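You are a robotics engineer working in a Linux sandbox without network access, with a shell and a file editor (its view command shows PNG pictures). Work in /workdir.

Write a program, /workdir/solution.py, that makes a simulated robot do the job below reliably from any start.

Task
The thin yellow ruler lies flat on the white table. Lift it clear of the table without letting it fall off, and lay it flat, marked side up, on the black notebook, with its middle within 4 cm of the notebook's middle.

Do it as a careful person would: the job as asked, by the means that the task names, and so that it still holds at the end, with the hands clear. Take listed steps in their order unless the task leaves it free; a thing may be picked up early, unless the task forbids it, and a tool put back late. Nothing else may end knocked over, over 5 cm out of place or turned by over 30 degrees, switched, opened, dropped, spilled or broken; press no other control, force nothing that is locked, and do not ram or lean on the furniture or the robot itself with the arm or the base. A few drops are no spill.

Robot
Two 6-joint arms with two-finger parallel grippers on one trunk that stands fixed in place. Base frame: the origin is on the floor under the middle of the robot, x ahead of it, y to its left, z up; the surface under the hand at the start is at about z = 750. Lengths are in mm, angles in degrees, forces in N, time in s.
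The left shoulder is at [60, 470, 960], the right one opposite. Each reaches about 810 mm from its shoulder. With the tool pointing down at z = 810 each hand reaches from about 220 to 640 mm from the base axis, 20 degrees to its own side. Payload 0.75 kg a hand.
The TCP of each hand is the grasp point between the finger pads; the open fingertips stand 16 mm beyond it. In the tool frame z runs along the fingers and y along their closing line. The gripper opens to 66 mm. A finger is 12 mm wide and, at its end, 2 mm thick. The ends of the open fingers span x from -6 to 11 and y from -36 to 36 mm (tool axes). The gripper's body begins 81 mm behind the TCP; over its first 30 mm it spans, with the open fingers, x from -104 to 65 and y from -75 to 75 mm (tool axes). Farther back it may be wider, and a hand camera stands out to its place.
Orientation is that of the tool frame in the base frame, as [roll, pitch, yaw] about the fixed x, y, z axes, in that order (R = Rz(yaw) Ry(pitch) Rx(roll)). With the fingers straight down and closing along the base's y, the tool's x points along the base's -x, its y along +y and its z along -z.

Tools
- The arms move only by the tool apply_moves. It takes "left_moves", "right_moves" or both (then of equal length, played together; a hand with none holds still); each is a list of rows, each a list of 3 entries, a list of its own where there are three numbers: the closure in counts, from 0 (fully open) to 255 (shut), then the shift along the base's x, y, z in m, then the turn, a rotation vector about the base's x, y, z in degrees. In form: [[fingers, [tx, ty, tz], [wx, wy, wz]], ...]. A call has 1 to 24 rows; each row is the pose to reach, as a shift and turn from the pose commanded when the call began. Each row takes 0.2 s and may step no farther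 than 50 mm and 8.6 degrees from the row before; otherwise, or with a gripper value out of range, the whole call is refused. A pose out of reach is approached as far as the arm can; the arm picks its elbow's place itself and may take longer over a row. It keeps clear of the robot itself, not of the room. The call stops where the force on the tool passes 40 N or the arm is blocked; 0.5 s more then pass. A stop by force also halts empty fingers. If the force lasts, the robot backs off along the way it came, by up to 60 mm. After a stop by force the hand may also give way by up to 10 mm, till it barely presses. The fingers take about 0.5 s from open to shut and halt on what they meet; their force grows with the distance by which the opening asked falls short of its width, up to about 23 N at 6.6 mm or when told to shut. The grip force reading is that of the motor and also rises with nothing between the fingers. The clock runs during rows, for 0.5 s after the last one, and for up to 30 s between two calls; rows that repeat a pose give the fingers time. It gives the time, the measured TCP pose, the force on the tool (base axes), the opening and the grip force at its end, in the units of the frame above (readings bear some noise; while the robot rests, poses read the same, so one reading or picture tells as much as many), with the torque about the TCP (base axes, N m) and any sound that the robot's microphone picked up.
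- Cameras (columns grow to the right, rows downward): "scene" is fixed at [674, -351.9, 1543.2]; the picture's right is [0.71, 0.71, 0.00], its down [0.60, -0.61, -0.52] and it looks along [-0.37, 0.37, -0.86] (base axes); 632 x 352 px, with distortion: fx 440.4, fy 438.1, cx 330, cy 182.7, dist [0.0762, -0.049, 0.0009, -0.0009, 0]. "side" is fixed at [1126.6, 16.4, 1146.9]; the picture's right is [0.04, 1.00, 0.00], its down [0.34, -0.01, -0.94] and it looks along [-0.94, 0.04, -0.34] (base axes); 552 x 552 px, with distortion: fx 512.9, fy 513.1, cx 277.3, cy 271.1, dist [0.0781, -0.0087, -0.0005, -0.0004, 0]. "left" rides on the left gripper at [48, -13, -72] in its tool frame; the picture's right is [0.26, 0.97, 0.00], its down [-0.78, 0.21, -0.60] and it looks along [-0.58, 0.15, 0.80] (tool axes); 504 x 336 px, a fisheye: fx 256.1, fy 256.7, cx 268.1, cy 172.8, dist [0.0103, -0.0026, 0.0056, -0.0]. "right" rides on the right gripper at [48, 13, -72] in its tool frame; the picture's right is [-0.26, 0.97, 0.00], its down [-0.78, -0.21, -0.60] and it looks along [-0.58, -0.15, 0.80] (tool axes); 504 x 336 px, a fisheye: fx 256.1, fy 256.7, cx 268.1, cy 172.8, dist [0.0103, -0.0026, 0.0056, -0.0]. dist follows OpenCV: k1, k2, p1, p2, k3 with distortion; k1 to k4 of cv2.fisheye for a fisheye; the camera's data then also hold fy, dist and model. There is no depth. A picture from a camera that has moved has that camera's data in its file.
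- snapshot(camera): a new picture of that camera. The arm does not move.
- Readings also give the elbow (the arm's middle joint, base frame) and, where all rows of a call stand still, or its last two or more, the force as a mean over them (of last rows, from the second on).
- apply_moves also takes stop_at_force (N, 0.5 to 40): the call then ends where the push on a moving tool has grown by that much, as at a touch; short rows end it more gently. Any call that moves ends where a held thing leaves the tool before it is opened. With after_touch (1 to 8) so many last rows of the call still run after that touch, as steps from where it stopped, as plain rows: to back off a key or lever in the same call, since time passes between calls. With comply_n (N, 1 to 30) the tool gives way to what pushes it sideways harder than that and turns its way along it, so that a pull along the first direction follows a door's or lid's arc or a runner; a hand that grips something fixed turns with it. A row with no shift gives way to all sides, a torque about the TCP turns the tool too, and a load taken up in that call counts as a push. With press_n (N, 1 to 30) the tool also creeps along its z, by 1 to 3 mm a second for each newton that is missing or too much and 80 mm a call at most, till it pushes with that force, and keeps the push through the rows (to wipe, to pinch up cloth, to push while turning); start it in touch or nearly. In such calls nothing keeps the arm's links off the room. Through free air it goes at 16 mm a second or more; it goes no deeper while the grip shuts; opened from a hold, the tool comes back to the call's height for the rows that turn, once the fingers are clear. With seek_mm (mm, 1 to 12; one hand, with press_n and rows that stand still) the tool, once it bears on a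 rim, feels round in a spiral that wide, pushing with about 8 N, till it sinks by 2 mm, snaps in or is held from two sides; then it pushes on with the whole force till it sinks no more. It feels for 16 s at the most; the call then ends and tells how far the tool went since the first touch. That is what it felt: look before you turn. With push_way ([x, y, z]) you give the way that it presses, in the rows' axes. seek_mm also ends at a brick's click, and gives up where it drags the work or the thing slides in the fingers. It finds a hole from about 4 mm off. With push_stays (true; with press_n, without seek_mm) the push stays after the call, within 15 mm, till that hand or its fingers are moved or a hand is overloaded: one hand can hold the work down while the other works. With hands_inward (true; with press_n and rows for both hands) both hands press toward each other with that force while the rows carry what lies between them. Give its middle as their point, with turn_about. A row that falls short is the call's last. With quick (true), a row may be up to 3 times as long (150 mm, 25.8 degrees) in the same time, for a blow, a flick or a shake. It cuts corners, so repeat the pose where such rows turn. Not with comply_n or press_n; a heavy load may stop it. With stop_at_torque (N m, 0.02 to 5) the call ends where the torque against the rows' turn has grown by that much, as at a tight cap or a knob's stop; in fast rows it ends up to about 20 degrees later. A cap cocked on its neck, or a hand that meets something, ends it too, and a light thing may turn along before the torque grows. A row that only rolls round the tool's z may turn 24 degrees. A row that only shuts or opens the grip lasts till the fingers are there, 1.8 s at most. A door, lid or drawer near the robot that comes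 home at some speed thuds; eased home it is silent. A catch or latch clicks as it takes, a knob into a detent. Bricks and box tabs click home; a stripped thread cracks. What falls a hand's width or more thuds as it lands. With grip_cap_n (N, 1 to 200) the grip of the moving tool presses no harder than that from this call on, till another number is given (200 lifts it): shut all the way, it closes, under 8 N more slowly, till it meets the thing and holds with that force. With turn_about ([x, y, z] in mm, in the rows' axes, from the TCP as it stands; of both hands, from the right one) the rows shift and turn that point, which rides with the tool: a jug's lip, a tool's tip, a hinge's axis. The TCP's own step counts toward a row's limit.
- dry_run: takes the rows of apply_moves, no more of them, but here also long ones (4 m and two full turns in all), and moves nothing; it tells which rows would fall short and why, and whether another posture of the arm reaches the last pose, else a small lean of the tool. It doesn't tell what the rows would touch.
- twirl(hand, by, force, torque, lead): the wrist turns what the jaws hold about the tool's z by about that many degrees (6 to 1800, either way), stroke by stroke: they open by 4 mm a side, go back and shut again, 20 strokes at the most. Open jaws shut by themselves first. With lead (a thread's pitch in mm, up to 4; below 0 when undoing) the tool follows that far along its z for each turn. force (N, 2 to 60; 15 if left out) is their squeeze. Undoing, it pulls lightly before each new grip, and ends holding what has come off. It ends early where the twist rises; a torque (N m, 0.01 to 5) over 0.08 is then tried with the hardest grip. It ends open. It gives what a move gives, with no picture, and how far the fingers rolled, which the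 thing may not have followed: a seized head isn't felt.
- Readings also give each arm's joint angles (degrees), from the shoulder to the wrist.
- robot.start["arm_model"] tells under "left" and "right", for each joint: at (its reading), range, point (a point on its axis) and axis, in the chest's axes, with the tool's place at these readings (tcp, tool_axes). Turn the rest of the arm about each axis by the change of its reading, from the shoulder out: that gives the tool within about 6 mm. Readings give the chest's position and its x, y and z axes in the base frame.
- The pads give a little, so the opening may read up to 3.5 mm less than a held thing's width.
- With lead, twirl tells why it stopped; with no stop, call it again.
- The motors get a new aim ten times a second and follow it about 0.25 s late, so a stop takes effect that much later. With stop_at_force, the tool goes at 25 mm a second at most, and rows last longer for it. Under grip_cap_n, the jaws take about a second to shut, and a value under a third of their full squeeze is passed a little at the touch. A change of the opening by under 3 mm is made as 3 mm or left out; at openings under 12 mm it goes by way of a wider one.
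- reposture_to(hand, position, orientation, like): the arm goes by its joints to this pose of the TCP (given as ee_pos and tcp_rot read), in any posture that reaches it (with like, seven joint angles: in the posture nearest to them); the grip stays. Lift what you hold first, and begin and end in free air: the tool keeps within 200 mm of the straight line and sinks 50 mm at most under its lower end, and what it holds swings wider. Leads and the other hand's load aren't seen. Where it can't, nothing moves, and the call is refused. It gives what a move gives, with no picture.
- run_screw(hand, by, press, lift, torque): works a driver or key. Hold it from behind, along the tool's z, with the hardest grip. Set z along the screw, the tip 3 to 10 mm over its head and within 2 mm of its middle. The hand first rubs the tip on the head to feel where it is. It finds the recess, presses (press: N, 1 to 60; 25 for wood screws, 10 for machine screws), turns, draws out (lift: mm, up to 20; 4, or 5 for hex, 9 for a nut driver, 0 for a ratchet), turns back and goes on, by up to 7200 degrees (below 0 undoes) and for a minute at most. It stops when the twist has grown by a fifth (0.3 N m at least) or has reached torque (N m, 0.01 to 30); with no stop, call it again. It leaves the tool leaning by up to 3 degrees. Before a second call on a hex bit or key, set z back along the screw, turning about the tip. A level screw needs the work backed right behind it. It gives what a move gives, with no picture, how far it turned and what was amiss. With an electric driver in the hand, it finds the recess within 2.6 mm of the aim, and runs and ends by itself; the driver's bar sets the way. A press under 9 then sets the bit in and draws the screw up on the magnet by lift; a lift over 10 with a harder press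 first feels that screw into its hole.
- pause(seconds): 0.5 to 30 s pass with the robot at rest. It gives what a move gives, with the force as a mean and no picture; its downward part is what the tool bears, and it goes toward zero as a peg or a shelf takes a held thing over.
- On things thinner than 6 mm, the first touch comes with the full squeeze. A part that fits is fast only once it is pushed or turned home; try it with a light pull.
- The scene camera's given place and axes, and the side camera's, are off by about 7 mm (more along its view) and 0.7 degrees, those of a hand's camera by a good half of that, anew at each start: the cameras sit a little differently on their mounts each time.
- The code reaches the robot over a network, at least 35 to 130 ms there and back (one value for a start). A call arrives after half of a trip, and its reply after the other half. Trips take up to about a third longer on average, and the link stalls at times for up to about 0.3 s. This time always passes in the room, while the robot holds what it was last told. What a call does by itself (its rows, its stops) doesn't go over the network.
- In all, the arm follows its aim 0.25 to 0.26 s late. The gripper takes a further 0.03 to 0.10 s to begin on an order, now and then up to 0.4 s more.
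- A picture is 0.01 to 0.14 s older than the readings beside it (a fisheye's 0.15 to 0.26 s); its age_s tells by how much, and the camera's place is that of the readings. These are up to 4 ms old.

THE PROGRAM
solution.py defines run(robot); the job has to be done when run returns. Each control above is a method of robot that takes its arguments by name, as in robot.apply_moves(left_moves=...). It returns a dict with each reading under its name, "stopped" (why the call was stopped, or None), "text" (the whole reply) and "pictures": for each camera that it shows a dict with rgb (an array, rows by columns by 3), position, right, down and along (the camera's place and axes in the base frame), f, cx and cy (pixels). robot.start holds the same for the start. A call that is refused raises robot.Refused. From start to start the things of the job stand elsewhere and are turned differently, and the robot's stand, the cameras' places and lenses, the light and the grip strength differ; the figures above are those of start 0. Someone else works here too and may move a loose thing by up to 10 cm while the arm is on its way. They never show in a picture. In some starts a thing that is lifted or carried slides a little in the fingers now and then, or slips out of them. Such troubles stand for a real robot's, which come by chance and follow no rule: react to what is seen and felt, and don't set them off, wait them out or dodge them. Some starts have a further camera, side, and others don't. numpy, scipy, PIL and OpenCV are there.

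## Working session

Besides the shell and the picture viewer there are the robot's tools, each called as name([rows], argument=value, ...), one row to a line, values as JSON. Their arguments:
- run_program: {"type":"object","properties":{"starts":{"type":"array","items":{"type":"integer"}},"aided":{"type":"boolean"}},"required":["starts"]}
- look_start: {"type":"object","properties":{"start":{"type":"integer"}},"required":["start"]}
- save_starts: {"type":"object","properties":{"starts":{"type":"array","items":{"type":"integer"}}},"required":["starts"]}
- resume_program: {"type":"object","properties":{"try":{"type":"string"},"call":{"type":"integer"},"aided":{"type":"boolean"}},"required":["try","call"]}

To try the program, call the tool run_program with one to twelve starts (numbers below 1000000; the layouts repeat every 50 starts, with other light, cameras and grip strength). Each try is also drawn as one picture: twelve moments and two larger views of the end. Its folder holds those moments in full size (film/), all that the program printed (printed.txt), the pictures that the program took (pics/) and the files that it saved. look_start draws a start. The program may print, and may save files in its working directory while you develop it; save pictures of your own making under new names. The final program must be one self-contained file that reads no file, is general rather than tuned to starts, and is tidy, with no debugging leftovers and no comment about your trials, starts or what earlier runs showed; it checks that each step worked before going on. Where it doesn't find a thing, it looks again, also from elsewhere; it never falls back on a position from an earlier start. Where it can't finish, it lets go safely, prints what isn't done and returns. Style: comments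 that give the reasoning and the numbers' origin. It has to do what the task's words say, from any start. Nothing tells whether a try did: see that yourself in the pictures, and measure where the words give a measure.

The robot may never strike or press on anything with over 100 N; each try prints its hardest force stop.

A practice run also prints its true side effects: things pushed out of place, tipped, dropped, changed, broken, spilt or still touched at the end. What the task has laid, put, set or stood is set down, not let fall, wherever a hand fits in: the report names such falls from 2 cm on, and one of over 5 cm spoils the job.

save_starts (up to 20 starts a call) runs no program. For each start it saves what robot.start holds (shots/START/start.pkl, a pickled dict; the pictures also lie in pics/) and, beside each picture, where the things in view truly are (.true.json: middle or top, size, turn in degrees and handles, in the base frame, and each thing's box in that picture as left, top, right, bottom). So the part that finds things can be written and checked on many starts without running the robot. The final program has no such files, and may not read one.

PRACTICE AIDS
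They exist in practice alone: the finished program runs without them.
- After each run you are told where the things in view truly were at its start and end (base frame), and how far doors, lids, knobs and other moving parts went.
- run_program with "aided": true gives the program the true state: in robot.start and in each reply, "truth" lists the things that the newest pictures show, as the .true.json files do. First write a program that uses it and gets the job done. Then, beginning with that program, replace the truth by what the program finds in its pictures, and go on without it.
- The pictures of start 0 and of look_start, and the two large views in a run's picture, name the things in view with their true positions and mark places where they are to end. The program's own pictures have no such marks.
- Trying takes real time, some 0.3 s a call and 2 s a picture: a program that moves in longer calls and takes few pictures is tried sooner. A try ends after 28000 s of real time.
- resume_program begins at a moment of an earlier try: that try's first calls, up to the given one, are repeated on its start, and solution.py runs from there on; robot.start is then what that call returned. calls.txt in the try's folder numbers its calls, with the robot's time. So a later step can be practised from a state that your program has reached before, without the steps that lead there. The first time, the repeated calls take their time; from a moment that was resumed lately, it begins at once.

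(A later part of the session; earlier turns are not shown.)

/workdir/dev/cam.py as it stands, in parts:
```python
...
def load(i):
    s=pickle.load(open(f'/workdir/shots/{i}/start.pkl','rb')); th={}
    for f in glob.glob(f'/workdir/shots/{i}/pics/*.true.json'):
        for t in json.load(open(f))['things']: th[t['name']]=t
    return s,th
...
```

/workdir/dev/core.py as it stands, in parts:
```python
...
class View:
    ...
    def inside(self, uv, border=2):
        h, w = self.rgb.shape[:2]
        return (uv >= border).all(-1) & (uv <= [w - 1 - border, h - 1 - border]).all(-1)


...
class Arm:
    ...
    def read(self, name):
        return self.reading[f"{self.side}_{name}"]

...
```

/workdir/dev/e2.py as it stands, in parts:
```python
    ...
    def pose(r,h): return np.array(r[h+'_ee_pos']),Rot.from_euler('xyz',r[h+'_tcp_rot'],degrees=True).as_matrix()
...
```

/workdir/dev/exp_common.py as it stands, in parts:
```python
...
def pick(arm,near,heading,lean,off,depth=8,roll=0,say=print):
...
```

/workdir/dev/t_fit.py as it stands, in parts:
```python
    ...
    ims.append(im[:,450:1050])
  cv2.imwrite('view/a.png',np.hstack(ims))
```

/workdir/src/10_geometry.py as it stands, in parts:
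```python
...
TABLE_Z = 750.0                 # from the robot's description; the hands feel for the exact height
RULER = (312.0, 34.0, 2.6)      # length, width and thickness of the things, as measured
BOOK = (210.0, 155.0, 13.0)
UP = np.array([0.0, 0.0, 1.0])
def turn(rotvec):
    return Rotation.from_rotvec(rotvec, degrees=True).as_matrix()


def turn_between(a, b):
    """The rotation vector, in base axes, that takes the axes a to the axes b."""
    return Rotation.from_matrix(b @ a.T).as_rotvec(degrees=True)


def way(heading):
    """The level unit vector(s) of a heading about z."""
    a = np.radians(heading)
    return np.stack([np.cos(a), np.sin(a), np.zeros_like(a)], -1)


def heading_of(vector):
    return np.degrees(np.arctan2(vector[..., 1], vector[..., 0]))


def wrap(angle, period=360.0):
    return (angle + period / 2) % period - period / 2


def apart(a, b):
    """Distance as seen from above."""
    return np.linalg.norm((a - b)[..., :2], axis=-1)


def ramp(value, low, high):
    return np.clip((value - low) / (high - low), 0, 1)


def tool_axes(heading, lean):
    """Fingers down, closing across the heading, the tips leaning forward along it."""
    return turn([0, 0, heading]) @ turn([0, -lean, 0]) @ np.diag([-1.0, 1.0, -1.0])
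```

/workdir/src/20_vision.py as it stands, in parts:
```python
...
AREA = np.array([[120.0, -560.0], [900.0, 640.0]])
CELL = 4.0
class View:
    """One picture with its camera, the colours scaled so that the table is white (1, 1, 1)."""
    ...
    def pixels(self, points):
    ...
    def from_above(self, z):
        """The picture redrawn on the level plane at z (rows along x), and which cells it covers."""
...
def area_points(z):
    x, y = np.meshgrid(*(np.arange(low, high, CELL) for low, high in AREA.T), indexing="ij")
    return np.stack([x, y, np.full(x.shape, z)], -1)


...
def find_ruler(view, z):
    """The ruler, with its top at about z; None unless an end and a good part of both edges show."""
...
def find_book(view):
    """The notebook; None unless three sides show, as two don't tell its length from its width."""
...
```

```bash
cd /workdir
python3 - <<'E'
import pickle,sys
sys.path.insert(0,'dev')
exec(open('src/10_geometry.py').read()+open('src/20_vision.py').read())
from cam import load
L=pickle.load(open('runs/004_start0/log.pkl','rb'))
print([k for k in L[2]]); print(L[2]['text'][:200])
np.set_printoptions(precision=0,suppress=True,linewidth=200)
out=[];sh=[]
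for i in range(50):
    s,th=load(i); v=View(s['pictures']['scene'])
    r=find_ruler(v,752.6); d=np.array(th['ruler']['centre'][:2])-r.middle[:2]
    b=find_book(v); db=np.array(th['notebook']['centre'][:2])-b.middle[:2]
    top,seen=v.from_above(750); w=(top.min(-1)>.62)&seen
    P=area_points(750)
    lab,n=ndimage.label(ndimage.binary_opening(w,iterations=2)); w=lab==np.argmax(np.bincount(lab[lab>0]))
    xs=[P[w[:,j],j,0].min() for j in range(w.shape[1]) if w[:,j].any() and 0<P[0,j,1]<300]
    ys=[P[k,w[k],1].min() for k in range(w.shape[0]) if w[k].any() and P[k,0,0]<700]
    xe=np.percentile(xs,20)+d[0]; ye=np.percentile(ys,10)+db[1]
    nb=th['notebook']['centre']; ru=th['ruler']['centre']
    out.append([i,xe,ye,nb[0]-xe,nb[1]-ye,ru[0]-xe,np.linalg.norm(d-db)])
    # shelf: strongest edges along x on the face plane x=180, by height
    zs=np.arange(740,880,1.); ysamp=np.linspace(-300,300,60)
    pts=np.stack(np.broadcast_arrays(180.-d[0],ysamp[None],zs[:,None]),-1); uv=v.pixels(pts)
    pr=np.median(ndimage.map_coordinates(v.rgb.mean(-1),[uv[...,1],uv[...,0]],order=1),1); g=np.gradient(ndimage.gaussian_filter1d(np.log(pr+.02),1.5))
    el=(v.place[2]-800)/(v.place[0]-180)
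    sh.append([el,zs[g[:65].argmin()],zs[70+np.abs(g[70:120]).argmax()]])
out=np.array(out); print(out[:,1].round(),out[:,2].round()); print('min margins nb x, nb y, ruler x',np.sort(out[:,3])[:5],np.sort(out[:,4])[:5],np.sort(out[:,5])[:5],'rel err',np.percentile(out[:,6],[50,90,100]))
sh=np.array(sh)
for k in(1,2):
    f=least_squares(lambda p:p[0]+p[1]*sh[:,0]-sh[:,k],[800,0],loss='soft_l1',f_scale=2).x; print('z',f[0],'x',180-f[1])
E
```

```text
['stopped', 'text', 'taken', 'truth', 'pictures']
taken
[278. 328. 323. 324. 227. 323. 273. 228. 276. 325. 320. 276. 328. 275. 323. 275. 229. 323. 276. 227. 278. 228. 275. 226. 332. 324. 275. 320. 272. 325. 226. 224. 278. 275. 277. 280. 324. 279. 273.
 276. 326. 324. 275. 277. 277. 322. 277. 219. 281. 226.] [-266. -250. -198. -245. -251. -305. -251. -304. -259. -254. -253. -252. -305. -258. -200. -199. -302. -255. -296. -250. -204. -250. -354. -300. -245. -258. -360. -256. -255. -264. -208. -319. -300.
 -200. -250. -249. -261. -342. -258. -251. -251. -303. -301. -284. -250. -248. -251. -308. -298. -283.]
min margins nb x, nb y, ruler x [60. 64. 93. 96. 97.] [59. 59. 61. 65. 72.] [76. 82. 82. 85. 86.] rel err [ 5.  9. 18.]
z 772.253915171259 x 176.8654265287496
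z 838.0760016742129 x 178.96427169473745
```

```bash
cd /workdir
cat > src/30_arm.py <<'E'
# ---------------------------------------------------------------- moving

JOINTS = [0, 1, 3, 4, 5, 6]     # the third of the seven readings is a dummy
# Friction keeps each joint about this far behind its command (measured in free air).
# At the shoulder that is 10 mm either way, a quarter of the carrying height.
DEAD_BAND = np.array([0.2, 1.0, 0.6, 0.3, 0.3, 0.3])
FULL_OPENING = 66.0


class Arm:
    """One arm. Every move starts from the measured pose and allows for the joints' dead bands."""

    def __init__(self, robot, side):
        self.robot, self.side, self.reading = robot, side, robot.start
        model, chest = robot.start["arm_model"][side], np.array(robot.start["chest position"])
        self.home = np.array(model["at"])[JOINTS]
        self.pivots = np.array(model["point"])[JOINTS] + chest
        hinges = np.array(model["axis"])[JOINTS]
        self.hinges = hinges / np.linalg.norm(hinges, axis=1, keepdims=True)
        self.home_tcp = np.array(model["tcp"]) + chest
        self.home_axes = Rotation.from_matrix(np.array(model["tool_axes"]).T).as_matrix()
        self.shoulder, elbow, wrist = self.pivots[[1, 2, 4]]
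        self.upper_arm, self.forearm, self.hand = np.linalg.norm(
            [elbow - self.shoulder, wrist - elbow, self.home_tcp - wrist], axis=1)
        self.slack = np.zeros(6)                        # how far each joint's command is ahead of it
        self.opening = FULL_OPENING                     # as commanded

    @property
    def tcp(self):
        return np.array(self.reading[self.side + "_ee_pos"], float)

    @property
    def axes(self):
        return Rotation.from_euler("xyz", self.reading[self.side + "_tcp_rot"], degrees=True).as_matrix()

    @property
    def width(self):
        return self.reading[self.side + "_gripper_width"]

    @property
    def joints(self):
        return self.solve(self.tcp, self.axes, np.array(self.reading[self.side + "_joint angles"])[JOINTS])

    def bearing(self, tcp, axes):
        """The heading of the arm's plane with the tool at this pose."""
        return heading_of(tcp - self.hand * axes[:, 2] - self.shoulder)

    def forward(self, q):
        """TCP, tool axes and Jacobian (per degree) at the joint angles q."""
        axes, shift, pivots, hinges = np.eye(3), np.zeros(3), [], []
        for step, pivot, hinge in zip(turn(self.hinges * (q - self.home)[:, None]), self.pivots, self.hinges):
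            pivots.append(axes @ pivot + shift)
            hinges.append(axes @ hinge)
            shift = shift + axes @ (pivot - step @ pivot)
            axes = axes @ step
        tcp = axes @ self.home_tcp + shift
        jacobian = np.hstack([np.radians(np.cross(hinges, tcp - np.array(pivots))), hinges]).T
        return tcp, axes @ self.home_axes, jacobian

    def solve(self, tcp, axes, q):
        """Joint angles near q for a pose, drawn in toward the shoulder if it is out of reach."""
        wrist = tcp - self.hand * axes[:, 2] - self.shoulder
        longest = self.upper_arm + self.forearm - 4     # just short of a straight elbow
        tcp = tcp - wrist * max(0, 1 - longest / np.linalg.norm(wrist))
        for _ in range(60):
            at, at_axes, jacobian = self.forward(q)
            error = np.r_[tcp - at, turn_between(at_axes, axes)]
            if np.abs(error).max() < 0.01:
                break
            step = np.linalg.solve(jacobian.T @ jacobian + 0.01 * np.eye(6), jacobian.T @ error)
            q = q + step * min(1, 15 / (np.abs(step).max() + 1e-9))
        return q

    def follow(self, path, pressing=False):
        """Run through a list of joint angles. Gives the reason if the robot stopped on the way.

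        When pressing, the command's lead over the joints is kept as it is, push included.
        """
        q, slack = self.joints, self.slack
        commands = [q + slack]
        for q_next in path:
            if not pressing:                            # a joint that sets off gets its whole dead band
                slack = np.clip(slack + 4 * (q_next - q), -DEAD_BAND, DEAD_BAND)
            q, last = q_next, commands[-1]
            (p0, a0, _), (p1, a1, _) = self.forward(last), self.forward(q + slack)
            # A row may step 50 mm and 8.6 degrees.
            pieces = int(max(np.linalg.norm(p1 - p0) / 44, np.linalg.norm(turn_between(a0, a1)) / 7.5)) + 1
            commands += list(np.linspace(last, q + slack, pieces + 1)[1:])
        poses = [self.forward(command)[:2] for command in commands]
        closure = round(255 * (1 - self.opening / FULL_OPENING))
        for first in range(0, len(poses) - 1, 24):
            (p0, a0), *rest = poses[first:first + 25]
            rows = [[closure, ((p - p0) / 1000).tolist(), turn_between(a0, a).tolist()] for p, a in rest]
            self.reading = self.robot.apply_moves(**{self.side + "_moves": rows})
            if self.reading["stopped"]:
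                break
        self.slack = commands[-1] - self.joints
        if self.reading["stopped"]:                     # the robot has dropped its lead
            self.slack = np.zeros(6)
        elif not pressing:
            self.slack = np.clip(self.slack, -DEAD_BAND, DEAD_BAND)
        return self.reading["stopped"]

    def move(self, tcp, axes, step=15.0, pressing=False):
        """Go straight to a pose, `step` mm a row, and let the arm settle there."""
        start, start_axes, q = self.tcp, self.axes, self.joints
        rotation = turn_between(start_axes, axes)
        count = int(max(np.linalg.norm(tcp - start) / step, np.linalg.norm(rotation) / 4)) + 1
        path = []
        for t in np.linspace(0, 1, count + 1)[1:]:
            q = self.solve(start + t * (tcp - start), turn(t * rotation) @ start_axes, q)
            path.append(q)
        return self.follow(path + [q], pressing)

    def travel(self, tcp, axes):
        """Go a long way by the joints, which keeps the wrist from flipping, in an upward arc."""
        bearing = wrap(self.bearing(tcp, axes) - self.bearing(self.home_tcp, self.home_axes))
        twist = wrap(heading_of(-axes[:, 0]) - self.bearing(tcp, axes)) \
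            - wrap(heading_of(-self.home_axes[:, 0]) - self.bearing(self.home_tcp, self.home_axes))
        seed = self.home + np.array([bearing / self.hinges[0, 2], 0, 0, 0, 0, twist / self.hinges[5, 2]])
        start, goal = self.joints, self.solve(tcp, axes, seed)
        way_length = np.linalg.norm(tcp - self.tcp)
        count = int(max(np.abs(goal - start).max() / 6, way_length / 30)) + 2
        t = np.linspace(0, 1, count + 1)[1:]
        path = start + np.outer(t, goal - start)
        path[:, 1] -= min(6, way_length / 50) * np.sin(np.pi * t)
        return self.follow([*path, goal])

    def set_opening(self, opening):
        """Open or shut the fingers without changing the arm's command."""
        self.opening = opening
        return self.follow([self.joints] * 4, pressing=True)

    def touch_down(self, limit=45.0):
        """Sink in 3 mm steps until the tool no longer follows; False if it meets nothing.

        The force reading is mostly joint friction, but a stall is plain to see, and it
        leaves a push of only a few newtons. A joint that is still crossing its dead
        band stalls too, so a stall only counts after a free step or a second time.
        """
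        start, convinced = self.tcp[2], False
        while start - self.tcp[2] < limit:
            before = self.tcp
            if self.follow([self.solve(before - 3 * UP, self.axes, self.joints)], pressing=True):
                return True
            if before[2] - self.tcp[2] < 1.1 and convinced:
                return True
            convinced = True
        return False

    def park(self):
        """Wait high at the arm's own side, out of the cameras' sight lines and the other arm's way."""
        outward = np.sign(self.shoulder[1])
        tcp = np.array([340.0, 400.0 * outward, 1010.0])
        if np.linalg.norm(self.tcp - tcp) > 40:
            self.travel(tcp, tool_axes(-30.0 * outward, 0))


E
cat > src/40_plan.py <<'E'
# ---------------------------------------------------------------- planning

# The fingers may lean along the ruler and take it short of its middle; both add reach.
# lean: degrees from upright. short: mm from the ruler's middle back toward the hand.
Grasp = namedtuple("Grasp", "arm lean short")
LEANS, SHORTS = (0, 10, 20, 28, 35), (0, 25, 50, 75)
HEADINGS = np.arange(-180, 180, 10.0)
# A leg takes the ruler, held by `grasp` and pointing to `heading`, to `goal` and `goal_heading`.
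Leg = namedtuple("Leg", "grasp heading goal goal_heading final")
TIP_REACH = 16.0                # the fingertips stand this far beyond the TCP
SHELF_X, SHELF_TOP = 180.0, 840.0                       # front and top of the board the arms stand on
CARRY = 36.0                    # clears the notebook by over 2 cm, yet a slip is only a short fall


def tip_in_tool(lean):
    """The lowest point of the fingertips: with a lean, their rear corner."""
    return np.array([2.5 + 6 * np.tanh(lean / 5), 0, TIP_REACH])


def least_x(heading):
    """How near the robot the middle of a carried ruler may come, for its end to miss the shelf."""
    along = np.abs(way(heading))
    return SHELF_X + 35 + (RULER[0] * along[..., 0] + RULER[1] * along[..., 1]) / 2


def strain(grasp, middle, heading):
    """How awkward the grasp is with the ruler at these poses; infinite where it can't be had."""
    arm, lean = grasp.arm, np.radians(grasp.lean)
    ahead = way(heading)
    tips = middle - grasp.short * ahead
    fingers = np.sin(lean) * ahead - np.cos(lean) * UP
    wrist = tips - (arm.hand + TIP_REACH) * fingers - arm.shoulder
    reach = np.linalg.norm(wrist, axis=-1)
    twist = wrap(heading - heading_of(wrist))
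    bend = np.arccos(np.clip((arm.forearm ** 2 + reach ** 2 - arm.upper_arm ** 2) / (2 * arm.forearm * reach), -1, 1))
    slope = np.arcsin(wrist[..., 2] / reach) - bend
    # The sine of the angle by which the hand hangs below the forearm's line; at 0 the wrist flips.
    hang = np.sin(lean) * np.cos(np.radians(twist)) * np.sin(slope) + np.cos(lean) * np.cos(slope)
    spare = arm.upper_arm + arm.forearm - reach
    fine = (spare > 15) & (reach > 230) & (hang > 0.25) & (np.abs(twist) < 130)
    # The rear corners of the gripper's body (65 mm back, 75 mm aside, 97 mm up the fingers).
    rear = tips - 97 * fingers - 65 * (np.cos(lean) * ahead + np.sin(lean) * UP)
    fine &= (rear[..., 0] - 75 * np.abs(ahead[..., 1]) > SHELF_X + 25) | (rear[..., 2] > SHELF_TOP + 5)
    return np.where(fine, ramp(spare, 45, 15) + 0.5 * ramp(hang, 0.45, 0.25), np.inf)


def grasp_cost(grasp):
    """Upright at the middle is the surest hold: no torque, and the tips' whole width bears."""
    return (grasp.lean / 30) ** 2 + (grasp.short / 40) ** 2


def carry_path(grasp, start, heading, goal, goal_heading, step=110.0):
    """Poses of the ruler from start to goal. It turns the way that doesn't wind up the wrist."""
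    bearings = heading_of(np.array([start, goal]) - grasp.arm.shoulder)
    swing = wrap(goal_heading - bearings[1]) - wrap(heading - bearings[0]) + wrap(bearings[1] - bearings[0])
    t = np.linspace(0, 1, int(max(apart(start, goal) / step, abs(swing) / (step / 3))) + 2)
    middles, headings = start + np.outer(t, goal - start), heading + t * swing
    middles[:, 0] = np.maximum(middles[:, 0], least_x(headings))
    middles[:, 2] = TABLE_Z + CARRY
    return middles, headings


def can_carry(grasp, *ends):
    return np.isfinite(strain(grasp, *carry_path(grasp, *ends, step=25))).all()


class Table:
    """A map from one picture: how far each place is from the table's edge and from other things."""

    def __init__(self, view, ruler):
        self.view = view
        top, seen = view.from_above(TABLE_Z)
        points = area_points(TABLE_Z)
        grey = top.min(-1)
        # Shadows are soft, but even a white cloth has a hem darker than what lies beside it.
        lines = ndimage.grey_closing(grey, 5) - grey > 0.07
        bare = seen & (grey > 0.5) & (top.max(-1) - grey < 0.2) & ~lines
        if ruler is not None:
            bare |= beyond_box(points, ruler.middle, ruler.heading, RULER) < 14
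        # The bare patch round the ruler, or else the largest; narrow gaps in a hem don't link patches.
        patches, count = ndimage.label(ndimage.binary_erosion(bare, iterations=3))
        votes = np.bincount(patches.ravel(), minlength=count + 2)[1:]
        if ruler is not None:
            votes = votes + 1000 * np.bincount(patches[apart(points, ruler.middle) < 10], minlength=count + 2)[1:]
        patch = ndimage.binary_dilation(patches == 1 + votes.argmax(), iterations=3)
        self.room = ndimage.distance_transform_edt(patch) * CELL
        # The table is convex, so the hull of its white parts also takes in what lies on it.
        whites, count = ndimage.label(ndimage.binary_opening(seen & (grey > 0.62), iterations=2) | patch)
        cells = np.argwhere(np.isin(whites, np.unique(whites[patch])))
        hull = np.zeros(grey.shape, np.uint8)
        if len(cells):
            cv2.fillConvexPoly(hull, cv2.convexHull(cells[:, ::-1].astype(np.int32)), 1)
        self.inland = ndimage.distance_transform_edt(hull) * CELL
        self.shift = np.zeros(3)                        # from this picture's idea of places to the arms'

    def at(self, chart, points):
        cells = ((points - self.shift)[..., :2] - AREA[0]) / CELL
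        flat = ndimage.map_coordinates(chart, cells.reshape(-1, 2).T, order=1)
        return flat.reshape(cells.shape[:-1])


def beyond_box(points, middle, heading, size):
    """How far the points lie outside a level rectangle (negative inside)."""
    offset = points - middle
    return np.maximum(np.abs(offset @ way(heading)) - size[0] / 2, np.abs(offset @ way(heading + 90)) - size[1] / 2)


def book_costs(grasp, book, table):
    """The cost of laying the ruler on the notebook with this grasp, for each of HEADINGS."""
    cost = strain(grasp, book.middle, HEADINGS) + np.where(book.middle[0] < least_x(HEADINGS), np.inf, 0)
    if grasp.short:                                     # a push on an overhanging part would tip it
        tips = book.middle - grasp.short * way(HEADINGS)
        cost = cost + np.where(table.at(table.inland, tips) < 45, np.inf, 0)
    # Along the notebook the ruler has most support and doesn't cross the spiral.
    return cost + 0.6 * ramp(np.abs(wrap(HEADINGS - book.heading, 180)), 0, 40)


def stopovers(table, book):
    """Poses on bare table with room for the ruler and the open fingers, and a cost for tight ones."""
    points = area_points(TABLE_Z)[::5, ::5].reshape(-1, 3)
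    points = points[(table.at(table.room, points) > 50) & (table.at(table.inland, points) > 70)]
    middles, headings = np.repeat(points, len(HEADINGS), 0), np.tile(HEADINGS, len(points))
    spine = middles[:, None] + np.linspace(-0.5, 0.5, 13)[:, None] * RULER[0] * way(headings)[:, None]
    room = np.minimum(table.at(table.room, spine), beyond_box(spine, book.middle, book.heading, BOOK))
    # The inner half needs room for the fingers as well as for the ruler.
    spare = (room - np.where(np.abs(np.linspace(-1, 1, 13)) < 0.51, 45, 22)).min(1)
    keep = (spare > 0) & (middles[:, 0] > least_x(headings))
    return middles[keep], headings[keep], ramp(spare[keep], 25, 0)


def plan(arms, middle, heading, book, table, held=None):
    """The first leg of the easiest way to the notebook: straight there, or by a stopover.

    With `held`, the ruler is already in that grasp. None if there is no way.
    """
    grasps = [Grasp(arm, lean, short) for arm in arms for lean in LEANS for short in SHORTS]
    picks = [(held, heading, 0.0)] if held else [
        (g, h, grasp_cost(g) + float(strain(g, middle, h))) for g in grasps for h in (heading, heading + 180)
        if not g.short or table.at(table.inland, middle - g.short * way(h)) > 30]
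    picks = [pick for pick in picks if np.isfinite(pick[2])]
    middles, headings, onward = stopovers(table, book)
    # From a stopover, the cheapest last leg; the ruler may be taken from either end.
    last = np.full(len(middles), np.inf)
    for g in grasps:
        cost = grasp_cost(g) + book_costs(g, book, table).min()
        if np.isfinite(cost):
            last = np.minimum(last, cost + np.minimum(strain(g, middles, headings), strain(g, middles, headings + 180)))
    onward = onward + last + 1.0                        # a second pinch is a second chance to slip
    options = []
    for g, h, cost in picks:
        for goals, goal_headings, costs, final in (
                (np.tile(book.middle, (len(HEADINGS), 1)), HEADINGS, book_costs(g, book, table), True),
                (middles, headings, onward + strain(g, middles, headings), False)):
            costs = cost + costs + np.abs(wrap(goal_headings - h)) / 400
            options += [(costs[k], Leg(g, h, goals[k], goal_headings[k], final))
                        for k in np.argsort(costs)[:12] if np.isfinite(costs[k])]
    for _, leg in sorted(options, key=lambda option: option[0]):
        if can_carry(leg.grasp, middle, leg.heading, leg.goal, leg.goal_heading):
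            return leg
    return None


E
cat > dev/t_plan.py <<'E'
import sys,time,pickle,types; sys.path.insert(0,'dev')
exec(''.join(open('src/'+f).read() for f in('10_geometry.py','20_vision.py','30_arm.py','40_plan.py')))
from cam import load
np.set_printoptions(precision=0,suppress=True,linewidth=200)
ims=[]
for i in range(int(sys.argv[1]),int(sys.argv[2])):
    s,th=load(i); v=View(s['pictures']['scene']); rob=types.SimpleNamespace(start=s); arms=[Arm(rob,'left'),Arm(rob,'right')]
    r=find_ruler(v,752.6); b=find_book(v); t0=time.time(); T=Table(v,r)
    im=np.clip(v.from_above(750)[0]*200,0,255).astype(np.uint8)[:,:,::-1].copy(); im[T.room>0,1]=230; im[(T.inland>0)&(T.inland<6)]=(255,0,0)
    m,h=r.middle,r.heading; txt=''
    for k in range(3):
        leg=plan(arms,m,h,b,T)
        if leg is None: txt+=' NONE'; break
        txt+=f" | {leg.grasp.arm.side[0]} lean {leg.grasp.lean} short {leg.grasp.short} h {wrap(leg.heading):.0f}->{leg.goal_heading:.0f} "+(f"off-axis {abs(wrap(leg.goal_heading-b.heading,180)):.0f}" if leg.final else f"{leg.goal[:2]}")
        m,h=leg.goal,leg.goal_heading
        e=[((m+sg*156*way(h))[:2]-AREA[0])[::-1]/CELL for sg in(-1,1)]; cv2.line(im,tuple(np.int32(e[0])),tuple(np.int32(e[1])),(0,0,255),8)
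        if leg.final: break
    print(i,txt,f'{time.time()-t0:.1f}s')
    im=im[::-1,::-1].copy(); cv2.putText(im,str(i),(3,14),0,.5,(0,255,255),1); ims.append(im)
while len(ims)%6: ims.append(ims[0]*0)
cv2.imwrite('view/a.png',np.vstack([np.hstack(ims[k:k+6]) for k in range(0,len(ims),6)]))
E
python3 dev/t_plan.py 0 50
```

```text
0  | l lean 35 short 0 h -103->-50 off-axis 24 0.1s
1  | l lean 0 short 0 h 50->70 [420.  80.] | r lean 28 short 0 h 70->-20 off-axis 16 0.1s
2  | l lean 0 short 0 h -68->-100 [400.  60.] | r lean 20 short 0 h 80->20 off-axis 4 0.1s
3  | l lean 20 short 25 h -62->-40 off-axis 17 0.1s
4  | l lean 0 short 0 h -32->-100 [300. 120.] | r lean 20 short 0 h 80->60 off-axis 0 0.1s
5  | l lean 0 short 0 h -67->-110 [420.  40.] | r lean 20 short 0 h 70->100 off-axis 3 0.1s
6  | l lean 0 short 0 h -66->-80 [380. 400.] | l lean 28 short 25 h -80->-70 off-axis 3 0.1s
7  | l lean 0 short 0 h -55->-50 [380.  20.] | r lean 10 short 0 h 130->20 off-axis 6 0.1s
8  | l lean 0 short 0 h -44->-80 [480. 360.] | l lean 35 short 25 h -80->-80 off-axis 22 0.1s
9  | r lean 20 short 0 h 0->0 off-axis 5 0.1s
10  | l lean 0 short 0 h -130->-100 [380.  20.] | r lean 10 short 0 h 80->70 off-axis 5 0.1s
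11  | l lean 0 short 0 h 40->60 [400. 100.] | r lean 28 short 25 h 60->30 off-axis 5 0.1s
12  | l lean 28 short 25 h -118->-80 off-axis 86 0.1s
13  | l lean 0 short 0 h 49->60 [420.  80.] | r lean 20 short 25 h 60->60 off-axis 35 0.1s
14  | l lean 0 short 0 h -80->-100 [400.  40.] | r lean 20 short 0 h 80->80 off-axis 16 0.1s
15  | l lean 0 short 0 h -52->-80 [380.  60.] | r lean 28 short 0 h 100->30 off-axis 0 0.1s
16  | l lean 0 short 0 h -48->-100 [320.  20.] | r lean 0 short 0 h 80->60 off-axis 3 0.1s
17  | l lean 0 short 0 h -79->-100 [400.  40.] | r lean 20 short 0 h 80->-30 off-axis 3 0.1s
18  | l lean 20 short 25 h -65->-90 off-axis 3 0.1s
19  | l lean 0 short 0 h -64->-100 [300.  20.] | r lean 0 short 0 h 80->80 off-axis 4 0.1s
20  | l lean 0 short 0 h -64->-100 [340.  40.] | r lean 10 short 0 h 80->80 off-axis 5 0.1s
21  | l lean 0 short 0 h -43->-90 off-axis 2 0.1s
22  | l lean 0 short 0 h -104->-110 [360.  40.] | r lean 10 short 0 h 70->90 off-axis 4 0.1s
23  | l lean 0 short 0 h -68->-110 [320. 100.] | r lean 20 short 0 h 70->10 off-axis 2 0.1s
24  | l lean 35 short 25 h -124->-60 off-axis 87 0.1s
25  | l lean 0 short 0 h -88->-90 [380.  40.] | r lean 28 short 25 h 90->40 off-axis 15 0.1s
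26  | l lean 0 short 0 h -50->-90 [360.  40.] | r lean 10 short 0 h 90->30 off-axis 2 0.1s
27  | l lean 10 short 0 h -91->-90 [380. 120.] | r lean 28 short 0 h 90->160 off-axis 5 0.1s
28  | l lean 0 short 0 h 98->70 [360.  80.] | r lean 20 short 0 h 70->110 off-axis 3 0.1s
29  | r lean 20 short 25 h 54->70 off-axis 5 0.1s
30  | l lean 20 short 0 h -109->-70 off-axis 1 0.1s
31  | l lean 0 short 0 h -111->-100 [320.   0.] | r lean 0 short 0 h 80->110 off-axis 2 0.1s
32  | l lean 0 short 0 h -52->-70 [400.  40.] | r lean 28 short 25 h 110->40 off-axis 4 0.1s
33  | l lean 20 short 25 h -93->-70 off-axis 72 0.1s
34  | l lean 0 short 0 h -74->-100 [360. 120.] | r lean 28 short 0 h 80->-10 off-axis 20 0.1s
35  | l lean 28 short 25 h -115->-80 off-axis 55 0.1s
36  | l lean 0 short 0 h -102->-110 [440.  60.] | r lean 20 short 25 h 70->50 off-axis 4 0.1s
37  | l lean 0 short 0 h -84->-110 [380.  60.] | r lean 20 short 0 h 70->120 off-axis 2 0.1s
38  | l lean 0 short 0 h -85->-90 [360.  40.] | r lean 10 short 0 h 90->10 off-axis 4 0.1s
39  | l lean 0 short 0 h -94->-100 [360.  40.] | r lean 10 short 0 h 80->50 off-axis 2 0.1s
40  | r lean 20 short 0 h 61->0 off-axis 0 0.1s
41  | l lean 10 short 0 h -86->-90 [380.  40.] | r lean 10 short 0 h 90->0 off-axis 1 0.1s
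42  | l lean 20 short 25 h -69->-70 off-axis 78 0.1s
43  | l lean 0 short 0 h -83->-110 [360.  80.] | r lean 20 short 0 h 70->20 off-axis 6 0.1s
44  | l lean 35 short 25 h -116->-80 off-axis 16 0.1s
45  | l lean 0 short 0 h -73->-110 [400.  60.] | r lean 20 short 0 h 70->110 off-axis 3 0.1s
46  | l lean 20 short 0 h -45->-80 off-axis 5 0.1s
47  | l lean 0 short 0 h -90->-90 [280.  20.] | r lean 0 short 0 h 90->100 off-axis 3 0.1s
48  | r lean 20 short 0 h 39->0 off-axis 3 0.1s
49  | l lean 0 short 0 h 59->60 [360.  20.] | r lean 10 short 0 h 60->70 off-axis 7 0.2s
```

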